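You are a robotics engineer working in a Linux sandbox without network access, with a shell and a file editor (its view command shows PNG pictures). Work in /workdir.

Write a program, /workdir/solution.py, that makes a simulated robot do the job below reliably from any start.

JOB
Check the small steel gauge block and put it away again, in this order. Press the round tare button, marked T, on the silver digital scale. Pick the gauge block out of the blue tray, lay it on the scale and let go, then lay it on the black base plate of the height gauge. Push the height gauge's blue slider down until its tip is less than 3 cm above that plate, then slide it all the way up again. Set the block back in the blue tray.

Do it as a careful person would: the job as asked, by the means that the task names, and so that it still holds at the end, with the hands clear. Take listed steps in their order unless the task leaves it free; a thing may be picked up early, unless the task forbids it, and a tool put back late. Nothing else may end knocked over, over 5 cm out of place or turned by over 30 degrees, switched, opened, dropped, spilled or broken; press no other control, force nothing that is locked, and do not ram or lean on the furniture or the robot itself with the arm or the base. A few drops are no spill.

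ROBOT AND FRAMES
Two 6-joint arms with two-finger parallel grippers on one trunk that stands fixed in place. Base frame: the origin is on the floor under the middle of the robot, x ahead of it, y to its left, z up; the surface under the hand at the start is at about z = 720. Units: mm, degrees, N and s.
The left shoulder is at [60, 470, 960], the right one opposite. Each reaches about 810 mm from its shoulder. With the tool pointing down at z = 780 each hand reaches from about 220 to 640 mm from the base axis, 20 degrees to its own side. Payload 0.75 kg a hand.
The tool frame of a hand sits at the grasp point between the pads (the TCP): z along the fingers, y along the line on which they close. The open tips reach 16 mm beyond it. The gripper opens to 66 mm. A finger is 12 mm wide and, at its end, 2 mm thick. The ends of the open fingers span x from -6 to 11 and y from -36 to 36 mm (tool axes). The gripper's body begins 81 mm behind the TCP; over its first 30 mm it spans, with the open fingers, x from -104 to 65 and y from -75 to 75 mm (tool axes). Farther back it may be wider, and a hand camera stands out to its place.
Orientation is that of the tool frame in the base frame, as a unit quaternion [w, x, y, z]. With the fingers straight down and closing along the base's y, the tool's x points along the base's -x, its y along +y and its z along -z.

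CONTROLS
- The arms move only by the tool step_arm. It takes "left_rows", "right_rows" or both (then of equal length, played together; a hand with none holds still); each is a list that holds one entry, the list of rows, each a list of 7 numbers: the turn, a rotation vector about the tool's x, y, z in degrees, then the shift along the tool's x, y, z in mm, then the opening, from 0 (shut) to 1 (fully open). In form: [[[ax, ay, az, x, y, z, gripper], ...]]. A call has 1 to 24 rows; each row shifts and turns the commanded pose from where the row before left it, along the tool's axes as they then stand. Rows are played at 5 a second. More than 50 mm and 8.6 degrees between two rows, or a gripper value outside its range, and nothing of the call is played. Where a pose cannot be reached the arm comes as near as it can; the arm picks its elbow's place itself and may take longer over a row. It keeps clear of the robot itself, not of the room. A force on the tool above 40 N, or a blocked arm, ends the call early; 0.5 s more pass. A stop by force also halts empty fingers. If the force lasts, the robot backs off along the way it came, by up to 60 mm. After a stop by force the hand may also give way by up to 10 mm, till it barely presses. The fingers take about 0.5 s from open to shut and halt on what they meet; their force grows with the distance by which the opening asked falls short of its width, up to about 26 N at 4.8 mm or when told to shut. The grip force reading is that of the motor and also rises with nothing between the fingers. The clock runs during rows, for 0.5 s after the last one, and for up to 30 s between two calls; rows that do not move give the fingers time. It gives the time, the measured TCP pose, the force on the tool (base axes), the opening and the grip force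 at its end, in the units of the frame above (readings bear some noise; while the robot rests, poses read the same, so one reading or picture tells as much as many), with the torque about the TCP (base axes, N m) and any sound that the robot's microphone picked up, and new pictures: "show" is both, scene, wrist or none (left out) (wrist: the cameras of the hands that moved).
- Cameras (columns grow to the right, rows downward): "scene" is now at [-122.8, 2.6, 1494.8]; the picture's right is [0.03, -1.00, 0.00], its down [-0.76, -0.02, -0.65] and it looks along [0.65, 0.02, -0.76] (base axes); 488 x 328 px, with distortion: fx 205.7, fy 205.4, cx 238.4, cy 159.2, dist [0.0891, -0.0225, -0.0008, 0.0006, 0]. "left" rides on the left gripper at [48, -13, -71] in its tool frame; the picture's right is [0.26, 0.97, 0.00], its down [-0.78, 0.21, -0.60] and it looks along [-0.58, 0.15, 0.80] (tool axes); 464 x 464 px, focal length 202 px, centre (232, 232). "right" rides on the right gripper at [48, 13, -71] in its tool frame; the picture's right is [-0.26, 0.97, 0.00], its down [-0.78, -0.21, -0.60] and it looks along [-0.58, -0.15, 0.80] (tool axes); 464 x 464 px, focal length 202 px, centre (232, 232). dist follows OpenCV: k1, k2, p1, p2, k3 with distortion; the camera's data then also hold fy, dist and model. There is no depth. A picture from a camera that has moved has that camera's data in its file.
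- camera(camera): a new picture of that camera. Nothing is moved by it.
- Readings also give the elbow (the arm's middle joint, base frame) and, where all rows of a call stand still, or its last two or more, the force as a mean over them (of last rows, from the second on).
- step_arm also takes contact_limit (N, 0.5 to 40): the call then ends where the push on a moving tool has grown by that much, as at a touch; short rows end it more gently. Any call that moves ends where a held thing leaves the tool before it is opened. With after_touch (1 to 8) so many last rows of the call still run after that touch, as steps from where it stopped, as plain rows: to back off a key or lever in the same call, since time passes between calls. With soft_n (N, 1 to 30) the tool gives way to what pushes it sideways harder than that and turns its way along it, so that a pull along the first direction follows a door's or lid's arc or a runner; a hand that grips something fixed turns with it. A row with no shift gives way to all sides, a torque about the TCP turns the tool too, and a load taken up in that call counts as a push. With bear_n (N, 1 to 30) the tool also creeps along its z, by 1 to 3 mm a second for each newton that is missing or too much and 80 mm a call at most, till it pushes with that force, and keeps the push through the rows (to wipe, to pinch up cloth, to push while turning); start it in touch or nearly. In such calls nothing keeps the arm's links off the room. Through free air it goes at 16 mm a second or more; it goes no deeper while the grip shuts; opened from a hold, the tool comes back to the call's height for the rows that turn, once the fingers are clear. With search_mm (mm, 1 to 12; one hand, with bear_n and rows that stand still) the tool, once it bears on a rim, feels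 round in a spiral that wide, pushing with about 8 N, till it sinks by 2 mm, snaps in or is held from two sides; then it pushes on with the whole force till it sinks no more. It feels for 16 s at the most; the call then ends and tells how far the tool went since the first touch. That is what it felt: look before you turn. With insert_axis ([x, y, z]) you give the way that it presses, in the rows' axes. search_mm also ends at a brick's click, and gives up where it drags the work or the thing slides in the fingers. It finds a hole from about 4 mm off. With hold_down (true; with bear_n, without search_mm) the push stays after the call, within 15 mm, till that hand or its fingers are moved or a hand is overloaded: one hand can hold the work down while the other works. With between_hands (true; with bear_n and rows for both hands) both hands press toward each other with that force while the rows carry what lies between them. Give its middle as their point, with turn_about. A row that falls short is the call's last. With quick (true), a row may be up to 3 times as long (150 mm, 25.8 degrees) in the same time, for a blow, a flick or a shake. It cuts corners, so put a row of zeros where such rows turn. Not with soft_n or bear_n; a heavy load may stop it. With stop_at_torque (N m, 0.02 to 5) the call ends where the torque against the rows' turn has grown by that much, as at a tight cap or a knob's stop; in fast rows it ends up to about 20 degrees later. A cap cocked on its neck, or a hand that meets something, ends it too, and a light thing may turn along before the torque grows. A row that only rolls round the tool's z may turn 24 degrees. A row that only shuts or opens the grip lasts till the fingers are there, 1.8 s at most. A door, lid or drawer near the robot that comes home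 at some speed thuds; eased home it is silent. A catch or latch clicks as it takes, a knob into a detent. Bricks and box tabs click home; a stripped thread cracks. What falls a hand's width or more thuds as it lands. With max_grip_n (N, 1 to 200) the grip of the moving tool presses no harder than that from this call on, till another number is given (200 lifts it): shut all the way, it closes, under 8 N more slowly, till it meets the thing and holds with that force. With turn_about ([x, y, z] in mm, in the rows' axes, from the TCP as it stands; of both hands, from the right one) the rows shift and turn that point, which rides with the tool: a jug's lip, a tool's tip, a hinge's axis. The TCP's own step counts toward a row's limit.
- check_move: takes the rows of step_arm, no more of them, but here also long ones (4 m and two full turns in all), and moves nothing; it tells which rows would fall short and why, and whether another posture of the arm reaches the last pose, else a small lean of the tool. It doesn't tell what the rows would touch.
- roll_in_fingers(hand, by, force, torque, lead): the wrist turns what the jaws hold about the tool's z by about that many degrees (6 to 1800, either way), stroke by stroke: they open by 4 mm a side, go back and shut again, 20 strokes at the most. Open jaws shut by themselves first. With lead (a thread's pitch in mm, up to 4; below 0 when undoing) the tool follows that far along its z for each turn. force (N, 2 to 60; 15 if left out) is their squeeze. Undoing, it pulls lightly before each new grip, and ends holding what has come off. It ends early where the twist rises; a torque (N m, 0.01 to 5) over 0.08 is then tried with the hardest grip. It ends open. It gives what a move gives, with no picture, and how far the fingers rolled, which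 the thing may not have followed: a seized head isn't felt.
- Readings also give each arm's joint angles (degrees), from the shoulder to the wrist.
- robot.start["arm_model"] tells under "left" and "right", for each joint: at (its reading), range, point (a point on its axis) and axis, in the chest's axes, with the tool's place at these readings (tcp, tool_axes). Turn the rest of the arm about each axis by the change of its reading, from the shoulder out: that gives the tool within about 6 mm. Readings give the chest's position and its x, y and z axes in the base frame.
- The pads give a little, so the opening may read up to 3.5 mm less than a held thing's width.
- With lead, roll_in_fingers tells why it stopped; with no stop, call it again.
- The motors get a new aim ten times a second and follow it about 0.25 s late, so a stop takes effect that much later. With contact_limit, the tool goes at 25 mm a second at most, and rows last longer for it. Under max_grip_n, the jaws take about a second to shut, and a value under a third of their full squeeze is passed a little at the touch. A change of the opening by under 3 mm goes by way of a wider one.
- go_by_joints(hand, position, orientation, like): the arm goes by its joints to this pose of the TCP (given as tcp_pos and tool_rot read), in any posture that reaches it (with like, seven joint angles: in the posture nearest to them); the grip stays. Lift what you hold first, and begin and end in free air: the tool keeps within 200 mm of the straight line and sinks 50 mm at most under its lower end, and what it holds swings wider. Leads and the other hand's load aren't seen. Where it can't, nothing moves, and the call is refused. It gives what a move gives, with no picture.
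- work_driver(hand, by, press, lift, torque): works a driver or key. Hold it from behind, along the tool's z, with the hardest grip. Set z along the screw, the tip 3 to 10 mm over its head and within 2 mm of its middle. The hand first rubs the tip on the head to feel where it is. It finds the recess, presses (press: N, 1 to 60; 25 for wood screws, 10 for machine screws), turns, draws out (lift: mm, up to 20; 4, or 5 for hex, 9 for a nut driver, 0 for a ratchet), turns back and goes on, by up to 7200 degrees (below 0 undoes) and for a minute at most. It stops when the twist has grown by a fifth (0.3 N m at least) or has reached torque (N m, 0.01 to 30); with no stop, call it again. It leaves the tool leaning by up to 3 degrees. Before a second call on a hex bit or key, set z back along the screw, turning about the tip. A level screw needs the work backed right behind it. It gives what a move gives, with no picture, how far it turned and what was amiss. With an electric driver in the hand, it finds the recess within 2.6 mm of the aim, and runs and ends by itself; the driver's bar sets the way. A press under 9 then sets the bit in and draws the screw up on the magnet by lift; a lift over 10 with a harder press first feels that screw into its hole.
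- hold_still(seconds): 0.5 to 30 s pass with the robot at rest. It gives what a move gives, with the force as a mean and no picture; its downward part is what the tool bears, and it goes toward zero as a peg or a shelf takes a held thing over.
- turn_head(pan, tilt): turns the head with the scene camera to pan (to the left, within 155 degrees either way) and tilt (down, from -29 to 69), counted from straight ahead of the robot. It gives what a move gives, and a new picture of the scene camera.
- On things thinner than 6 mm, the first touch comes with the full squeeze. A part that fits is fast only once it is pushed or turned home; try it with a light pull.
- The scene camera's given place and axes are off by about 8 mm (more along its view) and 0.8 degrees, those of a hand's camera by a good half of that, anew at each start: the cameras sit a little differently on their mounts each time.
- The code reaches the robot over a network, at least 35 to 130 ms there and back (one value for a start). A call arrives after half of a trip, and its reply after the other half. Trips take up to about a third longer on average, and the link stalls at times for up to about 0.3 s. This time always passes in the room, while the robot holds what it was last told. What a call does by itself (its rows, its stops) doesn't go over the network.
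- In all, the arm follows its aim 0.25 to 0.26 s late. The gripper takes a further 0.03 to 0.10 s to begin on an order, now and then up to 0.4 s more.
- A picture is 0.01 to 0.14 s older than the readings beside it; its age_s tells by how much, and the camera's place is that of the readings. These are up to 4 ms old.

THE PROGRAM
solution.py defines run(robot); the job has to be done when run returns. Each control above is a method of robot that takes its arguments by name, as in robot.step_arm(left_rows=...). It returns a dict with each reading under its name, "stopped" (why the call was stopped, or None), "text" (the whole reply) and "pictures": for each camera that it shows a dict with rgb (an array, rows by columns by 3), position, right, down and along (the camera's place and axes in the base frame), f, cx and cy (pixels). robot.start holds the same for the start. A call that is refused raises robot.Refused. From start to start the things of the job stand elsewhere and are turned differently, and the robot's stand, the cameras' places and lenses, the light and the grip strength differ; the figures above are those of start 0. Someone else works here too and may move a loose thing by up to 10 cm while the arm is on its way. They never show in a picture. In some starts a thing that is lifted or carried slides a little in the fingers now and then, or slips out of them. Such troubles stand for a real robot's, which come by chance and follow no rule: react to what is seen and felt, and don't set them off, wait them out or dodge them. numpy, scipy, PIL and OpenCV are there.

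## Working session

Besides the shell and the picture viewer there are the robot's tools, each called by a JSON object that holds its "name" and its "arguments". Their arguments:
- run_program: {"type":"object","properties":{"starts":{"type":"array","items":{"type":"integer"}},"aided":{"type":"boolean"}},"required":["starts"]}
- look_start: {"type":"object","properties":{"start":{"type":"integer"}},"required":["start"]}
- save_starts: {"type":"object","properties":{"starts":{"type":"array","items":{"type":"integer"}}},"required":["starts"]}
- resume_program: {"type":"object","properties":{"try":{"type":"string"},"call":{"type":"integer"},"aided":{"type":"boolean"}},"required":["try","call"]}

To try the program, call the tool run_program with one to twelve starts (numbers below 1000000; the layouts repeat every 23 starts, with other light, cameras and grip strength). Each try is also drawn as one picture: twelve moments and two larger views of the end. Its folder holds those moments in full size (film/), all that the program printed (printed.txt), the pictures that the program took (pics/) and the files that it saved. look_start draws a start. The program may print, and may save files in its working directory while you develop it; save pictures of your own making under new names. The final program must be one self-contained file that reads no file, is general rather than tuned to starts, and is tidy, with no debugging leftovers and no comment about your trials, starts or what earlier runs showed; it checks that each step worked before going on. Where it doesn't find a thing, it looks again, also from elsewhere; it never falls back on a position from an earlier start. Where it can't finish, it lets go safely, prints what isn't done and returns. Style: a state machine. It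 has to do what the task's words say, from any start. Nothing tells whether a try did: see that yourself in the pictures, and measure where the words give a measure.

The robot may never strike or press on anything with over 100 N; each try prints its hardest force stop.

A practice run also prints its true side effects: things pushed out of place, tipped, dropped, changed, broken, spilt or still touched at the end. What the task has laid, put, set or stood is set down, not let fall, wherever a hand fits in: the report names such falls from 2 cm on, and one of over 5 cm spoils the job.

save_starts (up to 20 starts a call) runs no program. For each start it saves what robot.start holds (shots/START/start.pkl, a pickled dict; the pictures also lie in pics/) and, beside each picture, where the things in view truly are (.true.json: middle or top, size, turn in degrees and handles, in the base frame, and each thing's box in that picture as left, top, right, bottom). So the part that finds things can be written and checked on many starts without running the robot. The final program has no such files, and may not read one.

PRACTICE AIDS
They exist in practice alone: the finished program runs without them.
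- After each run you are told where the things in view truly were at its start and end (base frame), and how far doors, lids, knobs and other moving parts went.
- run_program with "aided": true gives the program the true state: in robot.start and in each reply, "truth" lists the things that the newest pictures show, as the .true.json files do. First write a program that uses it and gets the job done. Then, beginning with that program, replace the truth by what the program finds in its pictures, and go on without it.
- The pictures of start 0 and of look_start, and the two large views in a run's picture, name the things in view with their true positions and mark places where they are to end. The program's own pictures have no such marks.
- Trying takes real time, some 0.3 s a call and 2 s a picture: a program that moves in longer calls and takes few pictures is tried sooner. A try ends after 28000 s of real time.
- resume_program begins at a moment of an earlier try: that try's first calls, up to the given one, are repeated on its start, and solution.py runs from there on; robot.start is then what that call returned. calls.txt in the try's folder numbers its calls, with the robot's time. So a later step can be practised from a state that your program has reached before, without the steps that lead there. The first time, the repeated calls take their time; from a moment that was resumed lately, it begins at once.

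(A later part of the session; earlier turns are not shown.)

View /workdir/v/m.jpg

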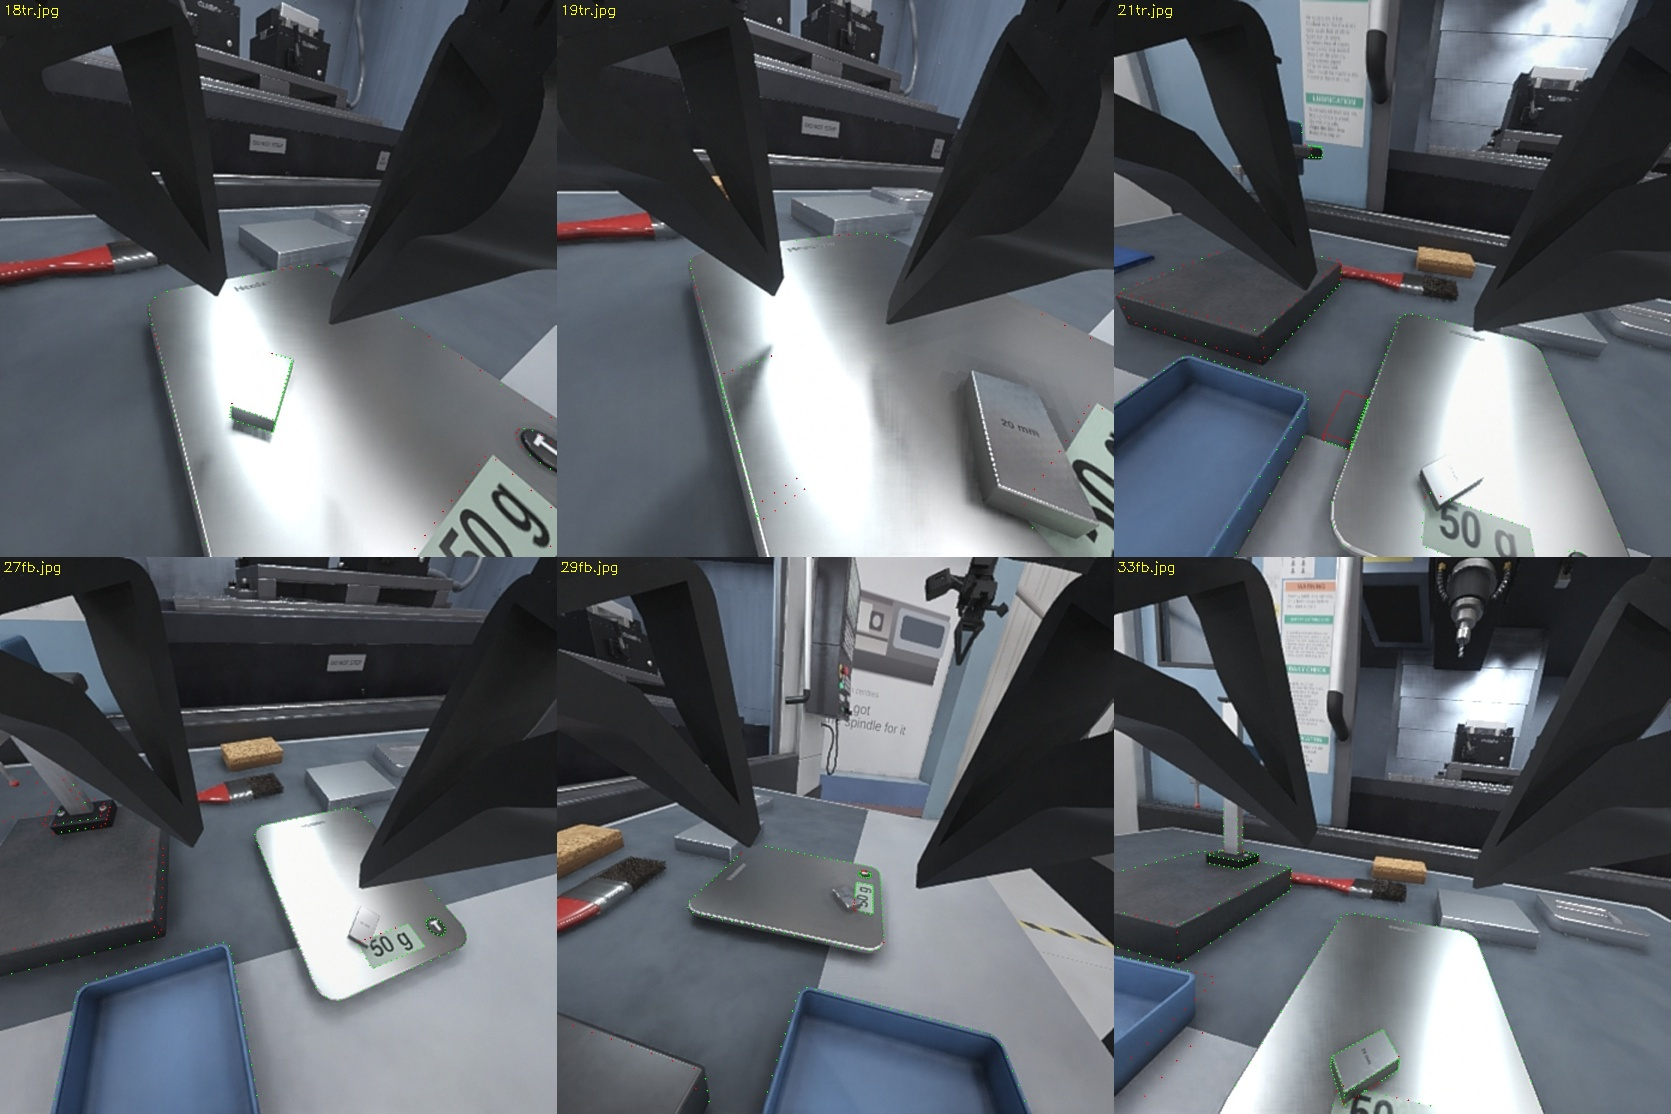

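```bash
cd /workdir; awk '/== slide_down/{p=1} /== check 6/{p=0} p' runs/014_start0/trace.txt | cut -c1-150
```

```text
== slide_down 4 call 127
  plan_fork left Fork(bearing=20, tilt=70, roll=90) 0.9s
   #128 l 281.7 12 [536.1, 153.6, 969.4] miss [-2.1, 1.9, 11.1] F [-8.2, 12.9, 2.1] w 66.2 0.0 j 34.6
   #129 l 282.5 0 [536.0, 153.6, 969.3] miss  F [-9.9, 15.8, 0.9] w 66.2 0.0 j 34.7
  41sv OK gauge 0.54 0.52 [592.7, 261.1, 720.0] 0.77 1.24 lv [0.9, -0.9, 8.8]  1.5s
   #130 l 284.8 0 [536.1, 153.1, 974.5] miss  F [-8.0, 12.1, 1.0] w 66.2 0.0 j 34.7
  42sl OK gauge 0.55 0.52 [592.9, 260.7, 720.0] 1.14 1.24 lv [0.8, -1.0, 8.8]  1.2s
   #131 l 287.6 4 [594.6, 180.6, 934.1] miss [-2.6, -1.6, -0.2] F [-13.9, 12.0, 3.3] w 49.9 0.0 j 42.1
   #132 l 288.6 1 [597.3, 182.3, 933.9] miss [0.1, 0.1, -0.4] F [-12.5, 11.1, 2.7] w 49.9 0.1 j 42.1
   #133 l 289.4 0 [597.4, 182.2, 934.0] miss  F [-13.3, 11.0, 2.7] w 49.9 0.1 j 42.1
  43sl OK gauge 0.56 0.49 [592.2, 258.8, 720.0] 1.48 1.69 lv [1.2, -1.3, 6.9]  1.4s
   #134 l 291.7 1 [618.0, 188.6, 926.9] miss [0.1, 0.0, 1.2] F [-16.0, 12.1, 2.8] w 49.9 0.0 j 44.5
   #135 l 292.5 0 [618.2, 188.5, 927.0] miss  F [-14.6, 11.9, 2.9] w 49.9 0.1 j 44.5
  44sl OK gauge 0.53 0.42 [591.8, 258.4, 720.0] 1.46 1.22 lv [1.2, -1.0, 7.1]  1.6s
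   #136 l 295.5 3 [638.1, 196.2, 916.4] miss [-0.3, -0.2, -1.5] F [-16.2, 12.2, 4.3] w 49.9 0.0 j 47.5
   #137 l 296.7 2 [650.0, 199.2, 914.7] miss [1.1, -1.3, 0.9] F [-16.9, 12.2, 3.3] w 49.9 0.1 j 49.4
   #138 l 298.2 0 [650.2, 199.3, 914.7] miss  F [-7.6, 5.6, 2.7] w 30.0 0.1 j 49.4
   #139 l 299.6 3 [651.4, 199.4, 901.6] miss [2.5, -1.1, 7.3] F [3.5, -4.2, 5.4] w 30.4 0.4 j 50.9
   #140 l 301.2 4 [648.7, 201.7, 875.4] miss [-0.2, 1.2, 0.6] F [4.2, -2.9, 4.5] w 30.4 0.7 j 53.2
   #141 l 302.5 3 [646.1, 202.9, 850.4] miss [-2.8, 2.4, -4.9] F [-14.7, 11.0, 7.0] w 30.4 0.7 j 55.4
   #142 l 303.9 3 [649.3, 199.7, 832.9] miss [0.4, -0.8, -2.8] F [-15.7, 12.2, 8.1] w 30.1 0.1 j 58.2
   #143 l 304.9 1 [649.7, 199.5, 833.6] miss [0.8, -1.0, -2.1] F [-2.1, 0.9, 2.9] w 29.9 0.0 j 58.2
   #144 l 306.4 0 [649.7, 199.5, 833.5] miss  F [-7.6, 5.5, 3.9] w 66.0 0.2 j 58.3
   #145 l 307.2 0 [649.7, 199.5, 833.5] miss  F [-5.9, 4.9, 4.4] w 66.0 0.2 j 58.3
  45sl OK gauge 0.57 0.33 [591.3, 258.2, 720.0] 0.97 79.56 lv [1.4, -0.9, 4.5]  1.4s
== slide_up 5 call 145
   #146 l 310.2 0 [650.1, 199.2, 831.4] miss  F [-1.2, 1.6, 3.0] w 30.0 0.2 j 58.3
   #147 l 311.2 1 [647.3, 201.3, 826.3] miss [-0.6, 1.4, -12.6] F [15.6, -11.3, -7.1] w 30.3 0.6 j 58.3
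   #148 l 312.3 2 [646.5, 201.8, 829.0] miss [-1.4, 1.9, -9.9] F [18.1, -13.9, -9.8] w 30.1 0.1 j 57.8
   #149 l 313.5 2 [646.9, 201.4, 835.7] miss [-1.0, 1.5, -3.2] F [19.1, -15.6, -12.5] w 30.4 1.0 j 57.0
   #150 l 315.1 4 [645.3, 201.2, 849.0] miss [-2.3, 1.4, -6.5] F [16.2, -12.8, -15.3] w 31.2 2.8 j 56.9
   #151 l 316.6 4 [646.2, 199.9, 868.5] miss [-1.3, 0.2, -3.8] F [15.7, -12.9, -15.5] w 31.2 2.6 j 56.9
   #152 l 318.2 4 [646.1, 199.3, 887.1] miss [-1.3, -0.4, -2.0] F [9.8, -9.8, -14.3] w 31.2 2.9 j 56.8
   #153 l 319.8 4 [645.4, 199.1, 903.8] miss [-2.0, -0.6, -2.3] F [0.9, -2.4, -14.5] w 31.2 2.9 j 56.8
   #154 l 321.8 4 [646.1, 198.5, 918.3] miss [-1.4, -1.2, -4.7] F [-13.4, 8.7, -11.2] w 33.0 8.2 j 56.7
   #155 l 322.8 1 [646.0, 198.5, 918.6] miss [-1.5, -1.2, -4.4] F [-6.2, 0.7, -16.5] w 33.1 9.3 j 56.8
   #156 l 323.8 1 [647.8, 200.5, 918.6] miss [0.3, 0.8, 3.6] F [-19.8, 13.6, -9.7] w 34.4 10.9 j 57.0
   #157 l 325.5 0 [649.1, 199.5, 926.7] miss  F [-10.0, 5.2, -10.2] w 52.3 6.0 j 57.0
   #158 l 327.3 5 [602.1, 179.5, 933.9] miss [8.6, 1.0, 15.4] F [15.4, -13.4, -10.6] w 50.2 0.0 j 54.0
   #159 l 328.4 2 [591.7, 180.1, 922.2] miss [-1.8, 1.6, 3.7] F [13.5, -12.9, -10.9] w 50.2 0.0 j 53.1
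   #160 l 330.0 0 [590.9, 180.9, 920.5] miss  F [9.4, -9.8, -9.5] w 65.8 0.0 j 53.1
   #161 l 330.8 0 [590.9, 180.8, 920.7] miss  F [8.8, -9.9, -9.0] w 65.8 0.1 j 53.1
  46sl OK gauge 0.53 0.33 [594.5, 264.4, 720.0] 1.55 0.93 lv [1.0, -1.5, 4.2]  1.2s
== pick 6 call 161
  plan_carry left 25 2 44.0 1.4s
   #162 l 337.2 15 [496.7, 302.5, 902.6] miss [-0.4, -5.8, 2.5] F [14.0, -7.0, -3.5] w 65.8 0.0 j 13.8
   #163 l 338.0 0 [496.5, 302.6, 902.4] miss  F [13.6, -7.1, -4.3] w 65.8 0.2 j 13.7
  47sv OK gauge 0.55 0.63 [596.3, 254.8, 720.0] 1.77 -0.17 lv [1.5, -0.3, 4.0]  1.4s
  48tr OK 0 0.71 0.75 [550.4, 279.0, 760.0] -201.4 0.0 lv [1.6, -0.1, 0.7]  1.2s
   #164 l 342.3 4 [549.9, 283.4, 843.4] miss [0.2, 4.1, 13.1] F [-12.7, 6.3, 3.4] w 43.9 0.0 j 28.3
   #165 l 343.3 1 [550.7, 278.3, 830.1] miss [1.0, -1.0, -0.2] F [-13.9, 6.1, 2.6] w 43.9 0.0 j 30.4
   #166 l 344.0 0 [550.9, 278.2, 830.2] miss  F [-13.6, 5.8, 2.2] w 43.9 0.1 j 30.4
  49tr OK 0 0.71 0.75 [551.1, 278.5, 760.0] -200.73 0.0 lv [1.4, -0.1, 0.2]  1.7s
   #167 l 346.9 2 [555.1, 277.0, 803.6] miss [4.7, -1.7, 5.2] F [4.6, -0.3, 5.3] w 43.9 0.1 j 33.5
   #168 l 347.9 1 [551.2, 278.8, 797.2] miss [0.8, 0.1, -1.2] F [4.2, -1.1, 4.8] w 43.9 0.1 j 33.8
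   #169 l 348.7 0 [550.9, 278.9, 796.9] miss  F [3.1, -1.2, 5.0] w 43.9 0.0 j 33.8
  50tr OK 0 0.7 0.75 [553.6, 278.1, 760.0] -200.92 0.0 lv [1.2, -0.3, 1.3]  1.6s
   #170 l 351.3 1 [548.1, 280.0, 789.1] miss [-4.7, 1.6, -2.9] F [-14.7, 6.6, 4.3] w 43.9 0.1 j 34.8
   #171 l 352.3 1 [551.5, 278.7, 784.4] miss [-1.3, 0.3, -1.3] F [-12.5, 5.9, 4.3] w 43.9 0.1 j 35.8
   #172 l 353.2 1 [552.8, 277.0, 781.9] miss [0.0, -1.4, 0.0] F [-13.8, 5.4, 5.2] w 43.9 0.0 j 36.3
  sink None miss [0.0, -1.4, -0.4]
   #173 l 355.2 0 [554.4, 276.5, 782.5] miss  F [-5.2, 1.4, 4.8] w 18.8 26.1 j 36.3
   #174 l 356.6 3 [548.5, 278.8, 796.7] miss [-5.9, 2.3, -20.8] F [0.6, -0.6, -9.4] w 18.8 25.7 j 34.2
   #175 l 357.7 2 [554.2, 277.7, 817.9] miss [-0.2, 1.2, 0.4] F [3.0, -1.0, -9.7] w 18.8 26.3 j 31.9
== lay 6 call 175
   #176 l 360.9 11 [342.3, 149.1, 862.5] miss [2.6, 2.9, -1.6] F [0.2, 2.1, -9.3] w 18.8 26.8 j 17.4
   #177 l 361.7 0 [342.4, 148.9, 862.9] miss  F [0.2, 1.2, -9.2] w 18.8 26.0 j 17.3
  51sv OK tray 0.57 0.52 [397.0, 163.8, 720.0] 3.45 0.0 lv [1.2, -1.5, 2.8]  1.6s
   #178 l 365.0 4 [396.1, 159.2, 808.5] miss [-0.1, -4.6, 14.0] F [-9.5, 9.1, 4.9] w 18.8 25.9 j 26.7
   #179 l 365.9 1 [396.6, 161.4, 794.6] miss [0.4, -2.4, 0.1] F [-8.8, 9.0, 2.9] w 18.8 25.5 j 28.8
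   #180 l 367.1 2 [398.3, 163.7, 762.4] miss [2.1, -0.1, 1.9] F [-4.7, 5.8, 4.7] w 18.8 26.1 j 33.5
   #181 l 368.0 1 [397.7, 165.6, 756.1] miss [1.5, 1.8, -0.3] F [-3.8, 6.6, 5.5] w 18.8 26.0 j 34.3
   #182 l 369.0 1 [397.8, 161.9, 752.6] miss [1.6, -1.9, 1.3] F [1.4, -0.2, 3.8] w 18.8 25.6 j 34.9
   #183 l 370.0 1 [396.9, 162.1, 750.1] miss [0.7, -1.7, 0.5] F [0.3, 1.2, 3.2] w 18.8 25.7 j 35.2
   #184 l 371.1 1 [396.6, 163.5, 749.1] miss [0.4, -0.3, 1.5] F [2.0, -0.9, 2.1] w 18.8 26.3 j 35.3
   #185 l 372.1 1 [395.1, 164.5, 747.2] miss [-1.1, 0.7, 0.6] F [-2.8, 5.4, 5.2] w 18.8 26.1 j 35.5
   #186 l 373.0 1 [395.5, 164.1, 746.8] miss [-0.7, 0.3, 2.1] F [-8.7, 10.6, 11.6] w 18.8 26.5 j 35.6
  sink 2.7 miss [-0.7, 0.3, 0.3]
   #187 l 374.0 1 [395.3, 164.0, 747.0] miss [-0.2, -0.1, -5.5] F [-2.9, 4.4, 3.6] w 18.8 25.2 j 35.6
   #188 l 375.6 0 [395.2, 164.6, 746.9] miss  F [-1.0, 2.1, 2.9] w 44.2 0.1 j 35.7
   #189 l 376.7 2 [392.9, 167.1, 784.7] miss [-2.3, 2.5, -12.2] F [8.7, -10.7, -8.9] w 44.2 0.1 j 30.0
   #190 l 377.7 1 [394.5, 164.5, 795.4] miss [-0.7, -0.1, -1.5] F [6.9, -8.6, -8.9] w 44.2 0.0 j 28.6
```

```bash
cd /workdir; for s in 2 5 7 14 20; do echo "-- $s"; grep plan_fork runs/014_start$s/trace.txt; awk '/== slide_up/{p=1} /== pick 6/{p=0} p' runs/014_start$s/trace.txt | sed -E 's/^ +#([0-9]+) . [0-9.]+ ([0-9]+) \[[^,]*,[^,]*, ([0-9.]+)\]/\2 z\3/' | cut -c1-110 | tail -n +2 | head -13; done; awk '/== seek_block/{p=1} /== check 2/{p=0} p' runs/014_start5/trace.txt | cut -c1-130 | tail -n +8
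```

```text
-- 2
  plan_fork left Fork(bearing=30, tilt=70, roll=90) 0.8s
0 z830.9 miss  F [-6.8, 4.8, 5.6] w 30.3 0.7 j 62.0
2 z825.6 miss [-1.7, 0.5, -13.8] F [16.8, -12.9, -6.5] w 30.4 0.7 j 62.0
2 z831.8 miss [-1.9, 0.5, -7.6] F [18.7, -14.9, -9.5] w 30.3 0.0 j 60.9
1 z833.3 miss [-1.9, 0.8, -6.1] F [-0.7, 2.3, -7.5] w 30.3 0.4 j 60.7
1 z833.7 miss [-1.7, 0.8, -5.7] F [-9.6, 5.9, -8.6] w 30.7 2.6 j 60.6
4 z856.9 miss [-0.5, -1.8, 1.1] F [4.1, -7.2, -10.1] w 30.9 3.6 j 60.6
3 z874.9 miss [0.6, -2.3, 2.4] F [9.6, -10.7, -10.6] w 31.2 3.0 j 60.5
3 z888.7 miss [-0.1, -2.9, -0.5] F [13.2, -13.9, -12.4] w 31.2 3.2 j 60.5
3 z902.6 miss [-1.7, -2.8, -3.3] F [15.5, -16.2, -13.3] w 31.1 2.4 j 60.5
4 z917.5 miss [-2.2, -1.0, -5.2] F [-2.3, -4.8, -12.2] w 31.6 4.8 j 60.4
1 z918.6 miss [0.6, 3.9, -4.1] F [-10.9, 5.1, -11.1] w 32.6 9.2 j 60.5
1 z918.4 miss [0.9, 4.0, 3.7] F [-9.9, 4.5, -9.3] w 32.6 8.6 j 60.6
0 z926.3 miss  F [-8.2, 2.3, -8.1] w 51.0 3.9 j 60.6
-- 5
  plan_fork right Fork(bearing=30, tilt=70, roll=-90) 1.8s
0 z831.6 miss  F [-3.2, -2.5, 5.1] w 30.2 0.5 j 47.8
2 z826.3 miss [-2.5, -0.3, -19.2] F [15.6, 5.9, -10.4] w 30.3 0.6 j 47.6
3 z835.5 miss [-3.3, -0.1, -10.0] F [16.5, 8.5, -15.0] w 30.1 1.0 j 46.2
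2 z836.5 miss [-3.8, -0.6, -9.0] F [10.5, 5.7, -16.1] w 30.6 3.4 j 46.1
2 z840.1 miss [-2.2, -0.0, -5.4] F [7.7, 6.2, -16.8] w 31.0 4.1 j 46.0
4 z861.9 miss [2.1, 0.1, 1.2] F [16.7, 8.9, -18.8] w 30.8 2.9 j 45.9
3 z878.3 miss [1.0, 0.2, 2.1] F [18.4, 8.6, -18.6] w 30.7 2.6 j 45.9
3 z891.5 miss [0.2, 0.3, -0.3] F [20.0, 9.2, -19.5] w 30.7 3.3 j 45.8
3 z906.5 miss [-0.9, 0.2, -0.9] F [17.6, 10.1, -18.8] w 30.8 3.0 j 45.7
3 z916.8 miss [-1.4, 0.2, -6.2] F [12.3, 6.9, -19.7] w 32.3 7.4 j 45.7
2 z917.3 miss [-1.7, -0.0, -5.7] F [7.9, 6.1, -19.5] w 33.3 10.5 j 45.7
1 z917.8 miss [-2.5, -0.2, 2.8] F [-12.3, -4.2, -11.4] w 34.1 12.7 j 45.8
0 z925.9 miss  F [-11.6, -0.8, -13.0] w 52.7 8.4 j 45.9
-- 7
  plan_fork left Fork(bearing=20, tilt=70, roll=90) 1.0s
0 z830.2 miss  F [-8.5, 14.8, 5.7] w 29.9 0.0 j 60.3
2 z831.9 miss [-1.4, 0.4, -6.7] F [-10.4, 15.7, 2.8] w 29.9 0.1 j 60.3
1 z836.6 miss [-0.6, -0.1, -2.0] F [-9.7, 13.9, 2.9] w 29.9 0.1 j 60.3
4 z854.5 miss [-0.4, 0.0, -0.9] F [-3.2, 7.6, 0.0] w 30.7 3.1 j 60.3
3 z871.3 miss [-0.7, -1.1, -0.9] F [1.3, -3.5, -0.7] w 30.8 3.2 j 60.6
3 z885.7 miss [-1.8, -1.8, -3.4] F [-6.1, 7.8, -0.3] w 30.8 2.5 j 60.6
4 z902.6 miss [-2.7, -2.0, -3.4] F [-1.0, -1.9, -4.0] w 30.8 2.8 j 60.6
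4 z917.3 miss [-3.6, -1.8, -5.6] F [-14.5, 17.2, -0.2] w 31.8 5.3 j 60.7
2 z917.5 miss [-3.6, -1.9, -5.4] F [-20.7, 18.9, -2.4] w 31.7 6.4 j 60.8
1 z917.0 miss [-1.4, -0.6, 2.1] F [-22.0, 19.8, -1.6] w 31.8 5.4 j 61.4
0 z926.3 miss  F [-12.5, 14.9, -0.3] w 50.4 2.9 j 61.4
6 z914.9 miss [5.6, 1.7, -2.4] F [12.2, -19.1, -10.3] w 49.6 0.1 j 61.6
0 z914.4 miss  F [10.7, -18.0, -10.3] w 65.7 0.0 j 61.5
-- 14
  plan_fork right Fork(bearing=40, tilt=70, roll=-90) 1.3s
0 z831.2 miss  F [0.5, 0.7, 1.7] w 29.9 0.1 j 55.4
2 z830.6 miss [-1.8, -3.5, -9.2] F [-9.2, -9.6, 1.5] w 29.9 0.1 j 55.5
2 z833.0 miss [-1.5, -0.9, -6.8] F [-5.9, -7.7, -1.7] w 29.8 0.0 j 55.5
1 z834.9 miss [-0.8, -0.7, -4.9] F [-2.1, -3.4, -4.0] w 29.8 0.1 j 55.5
4 z857.5 miss [1.3, 1.6, 1.4] F [2.5, 3.4, -5.7] w 31.2 3.2 j 55.4
3 z872.4 miss [0.2, 2.1, -0.3] F [8.2, 8.1, -6.3] w 31.7 2.8 j 55.3
3 z890.0 miss [-1.3, 1.8, 0.6] F [6.9, 7.7, -6.6] w 31.7 2.7 j 55.3
3 z904.3 miss [-2.1, 1.7, -1.8] F [3.5, 7.3, -5.7] w 31.7 2.6 j 55.3
4 z919.2 miss [-1.9, 1.9, -3.6] F [-2.1, 3.0, -5.8] w 31.5 3.0 j 55.4
1 z919.5 miss [-1.6, 1.7, -3.3] F [-3.2, 2.1, -8.4] w 32.2 4.2 j 55.4
1 z920.0 miss [-1.8, 1.8, 5.2] F [-17.9, -12.0, -1.3] w 32.6 5.2 j 55.5
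0 z925.8 miss  F [-5.9, -4.5, -1.6] w 49.8 0.0 j 55.4
5 z913.7 miss [2.3, -0.1, -2.9] F [12.5, 13.1, -10.3] w 49.8 0.1 j 53.0
-- 20
  plan_fork left Fork(bearing=50, tilt=70, roll=90) 1.4s
0 z834.4 miss  F [3.5, -5.3, -1.9] w 30.2 0.3 j 55.8
2 z833.5 miss [0.4, -1.5, -10.3] F [8.4, -8.3, -3.3] w 29.8 0.6 j 55.8
2 z833.5 miss [-2.7, 1.4, -10.3] F [9.6, -13.0, -10.8] w 29.8 0.1 j 55.3
2 z839.7 miss [-1.9, 1.0, -4.1] F [2.8, -2.9, -9.7] w 30.0 1.0 j 54.4
4 z855.5 miss [-3.0, 0.1, -4.2] F [-6.4, 5.0, -9.9] w 30.7 3.1 j 54.4
4 z874.5 miss [-1.3, -0.8, -1.2] F [-7.6, 5.7, -9.3] w 30.7 3.5 j 54.4
3 z893.0 miss [0.3, -1.7, 1.4] F [-0.9, -2.0, -9.7] w 30.7 2.7 j 54.4
3 z908.3 miss [0.8, -1.6, 0.8] F [6.0, -9.1, -12.3] w 30.6 2.7 j 54.3
3 z919.9 miss [-0.3, -1.2, -3.6] F [-5.9, 7.1, -10.3] w 32.0 7.4 j 54.3
1 z920.9 miss [0.6, 1.1, -2.5] F [1.8, -0.8, -14.3] w 32.6 9.1 j 54.3
1 z920.3 miss [1.0, 1.2, 4.9] F [-11.8, 12.8, -8.5] w 32.7 9.0 j 55.0
0 z927.6 miss  F [-4.0, 3.0, -5.3] w 50.8 2.5 j 55.0
5 z936.5 miss [1.4, 2.3, 15.3] F [-10.1, 15.6, 4.3] w 49.7 0.0 j 55.7
  plan_carry right 8 2 44.0 1.5s
   #23 r 60.9 11 [456.9, -158.6, 871.4] miss [-0.3, -1.9, -2.1] F [-14.9, -13.9, -1.0] w 66.0 0.0 j 35.5
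   #24 r 61.7 0 [457.0, -158.5, 871.7] miss  F [-14.1, -13.9, 0.0] w 66.0 0.1 j 35.5
  09sv OK tray 0.57 0.61 [473.0, -171.1, 720.0] -42.81 0.0 lv [0.7, -1.4, 2.7]  1.7s
  10tr OK 0 0.73 0.75 [471.4, -169.8, 724.0] 137.49 0.0 lv [0.8, -1.3, 1.3]  1.3s
   #25 r 66.4 4 [474.6, -167.1, 795.3] miss [1.0, 4.7, 2.5] F [-2.3, -0.8, 4.8] w 44.0 0.3 j 43.6
   #26 r 67.3 1 [474.2, -170.8, 792.1] miss [0.6, 1.0, -0.7] F [2.5, 3.2, 5.5] w 44.0 0.0 j 43.7
   #27 r 68.1 0 [474.1, -171.0, 791.8] miss  F [1.9, 1.7, 4.8] w 44.0 0.0 j 43.7
  11tr OK 0 0.75 0.75 [465.8, -173.3, 724.0] 136.26 0.0 lv [0.8, -1.3, 2.3]  1.3s
   #28 r 70.6 2 [468.0, -176.1, 760.9] miss [0.0, -0.7, 0.1] F [-0.1, 0.4, 5.0] w 44.0 0.1 j 45.7
   #29 r 71.3 0 [467.9, -176.2, 760.6] miss  F [-0.1, 0.1, 4.7] w 44.0 0.0 j 45.8
  12tr OK 0 0.74 0.75 [465.1, -177.3, 724.0] 136.58 0.0 lv [0.8, -1.4, 5.6]  1.7s
   #30 r 74.1 1 [467.7, -178.4, 759.1] miss [0.4, 0.9, 1.2] F [2.6, 4.0, 5.8] w 44.0 0.1 j 46.0
   #31 r 75.0 1 [467.2, -180.8, 752.4] miss [-0.1, -1.5, -0.7] F [-0.2, 0.6, 5.0] w 44.0 0.1 j 46.7
   #32 r 76.0 1 [466.3, -181.2, 748.4] miss [-1.0, -1.9, -0.2] F [-4.9, -4.1, 6.2] w 44.0 0.0 j 47.2
   #33 r 76.9 1 [466.7, -180.9, 748.0] miss [-0.6, -1.6, 2.1] F [-14.3, -12.9, 9.5] w 43.6 0.0 j 47.3
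   #34 r 77.9 1 [469.3, -178.1, 747.6] miss [2.0, 1.2, 2.1] F [-6.7, -6.7, 11.9] w 43.6 0.0 j 47.3
  sink 4.2 miss [2.0, 1.2, 2.8]
   #35 r 78.8 1 [469.1, -178.2, 747.7] miss [-0.2, -0.1, -7.1] F [-3.6, -3.8, 4.3] w 43.9 0.1 j 47.3
   #36 r 80.4 0 [468.9, -178.0, 747.7] miss  F [4.2, 1.3, 4.1] w 19.0 32.7 j 47.3
   #37 r 82.0 4 [460.7, -183.7, 783.1] miss [-8.2, -5.7, -21.9] F [-0.4, -0.9, -9.8] w 19.0 33.0 j 43.3
   #38 r 83.1 2 [467.7, -177.0, 805.8] miss [-1.2, 1.0, 0.8] F [-1.3, -0.3, -9.5] w 19.0 33.2 j 40.8
== lay 2 call 38
   #39 r 86.0 10 [435.9, -393.0, 890.9] miss [3.7, 3.4, 3.4] F [13.2, 3.7, -6.7] w 19.0 33.0 j 9.0
   #40 r 86.8 0 [435.7, -393.0, 890.9] miss  F [13.8, 4.5, -6.1] w 19.0 33.3 j 9.0
  13sv OK scale 0.69 0.47 [418.6, -390.0, 720.0] -43.03 0.0 lv [0.7, 3.7, 0.9]  1.2s
   #41 r 89.6 4 [437.3, -399.9, 823.3] miss [2.6, 1.7, 13.6] F [1.8, 0.7, 5.9] w 19.0 33.5 j 14.5
   #42 r 90.5 1 [433.0, -403.2, 807.9] miss [-1.7, -1.6, -1.8] F [-10.6, -1.5, 3.9] w 19.0 32.9 j 16.9
   #43 r 91.7 2 [437.1, -401.8, 776.9] miss [2.4, -0.2, 1.2] F [0.4, 1.4, 5.7] w 19.0 32.7 j 22.1
   #44 r 92.6 1 [436.2, -401.8, 771.2] miss [1.5, -0.2, 0.3] F [-0.3, 0.0, 4.6] w 19.0 33.0 j 22.9
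   #45 r 93.6 1 [433.7, -402.3, 766.2] miss [-1.0, -0.7, -0.2] F [-1.7, -1.3, 5.0] w 19.0 32.8 j 23.5
   #46 r 94.5 1 [431.8, -402.6, 762.1] miss [-2.9, -1.0, -1.6] F [-8.3, -2.4, 5.3] w 19.0 32.8 j 24.2
   #47 r 95.5 1 [433.1, -401.9, 759.4] miss [-1.6, -0.3, -0.2] F [-10.5, -3.2, 8.6] w 19.0 32.9 j 24.8
   #48 r 96.5 1 [434.8, -401.4, 758.6] miss [0.1, 0.2, 1.7] F [-12.2, -2.8, 11.8] w 19.0 32.7 j 25.1
  sink 1.7 miss [0.1, 0.2, -3.1]
   #49 r 97.4 1 [435.1, -401.3, 758.8] miss [0.3, 0.1, -4.5] F [-9.1, -2.9, 2.2] w 19.0 32.7 j 25.1
   #50 r 99.0 0 [435.3, -401.2, 758.9] miss  F [-2.8, -1.7, 2.4] w 43.9 0.0 j 25.1
   #51 r 100.1 2 [429.3, -402.4, 796.7] miss [-6.0, -1.2, -12.2] F [0.6, -0.2, -10.9] w 43.9 0.1 j 18.7
   #52 r 101.1 1 [435.3, -400.4, 808.5] miss [0.0, 0.8, -0.4] F [-1.2, 0.2, -10.8] w 43.9 0.0 j 17.2
```

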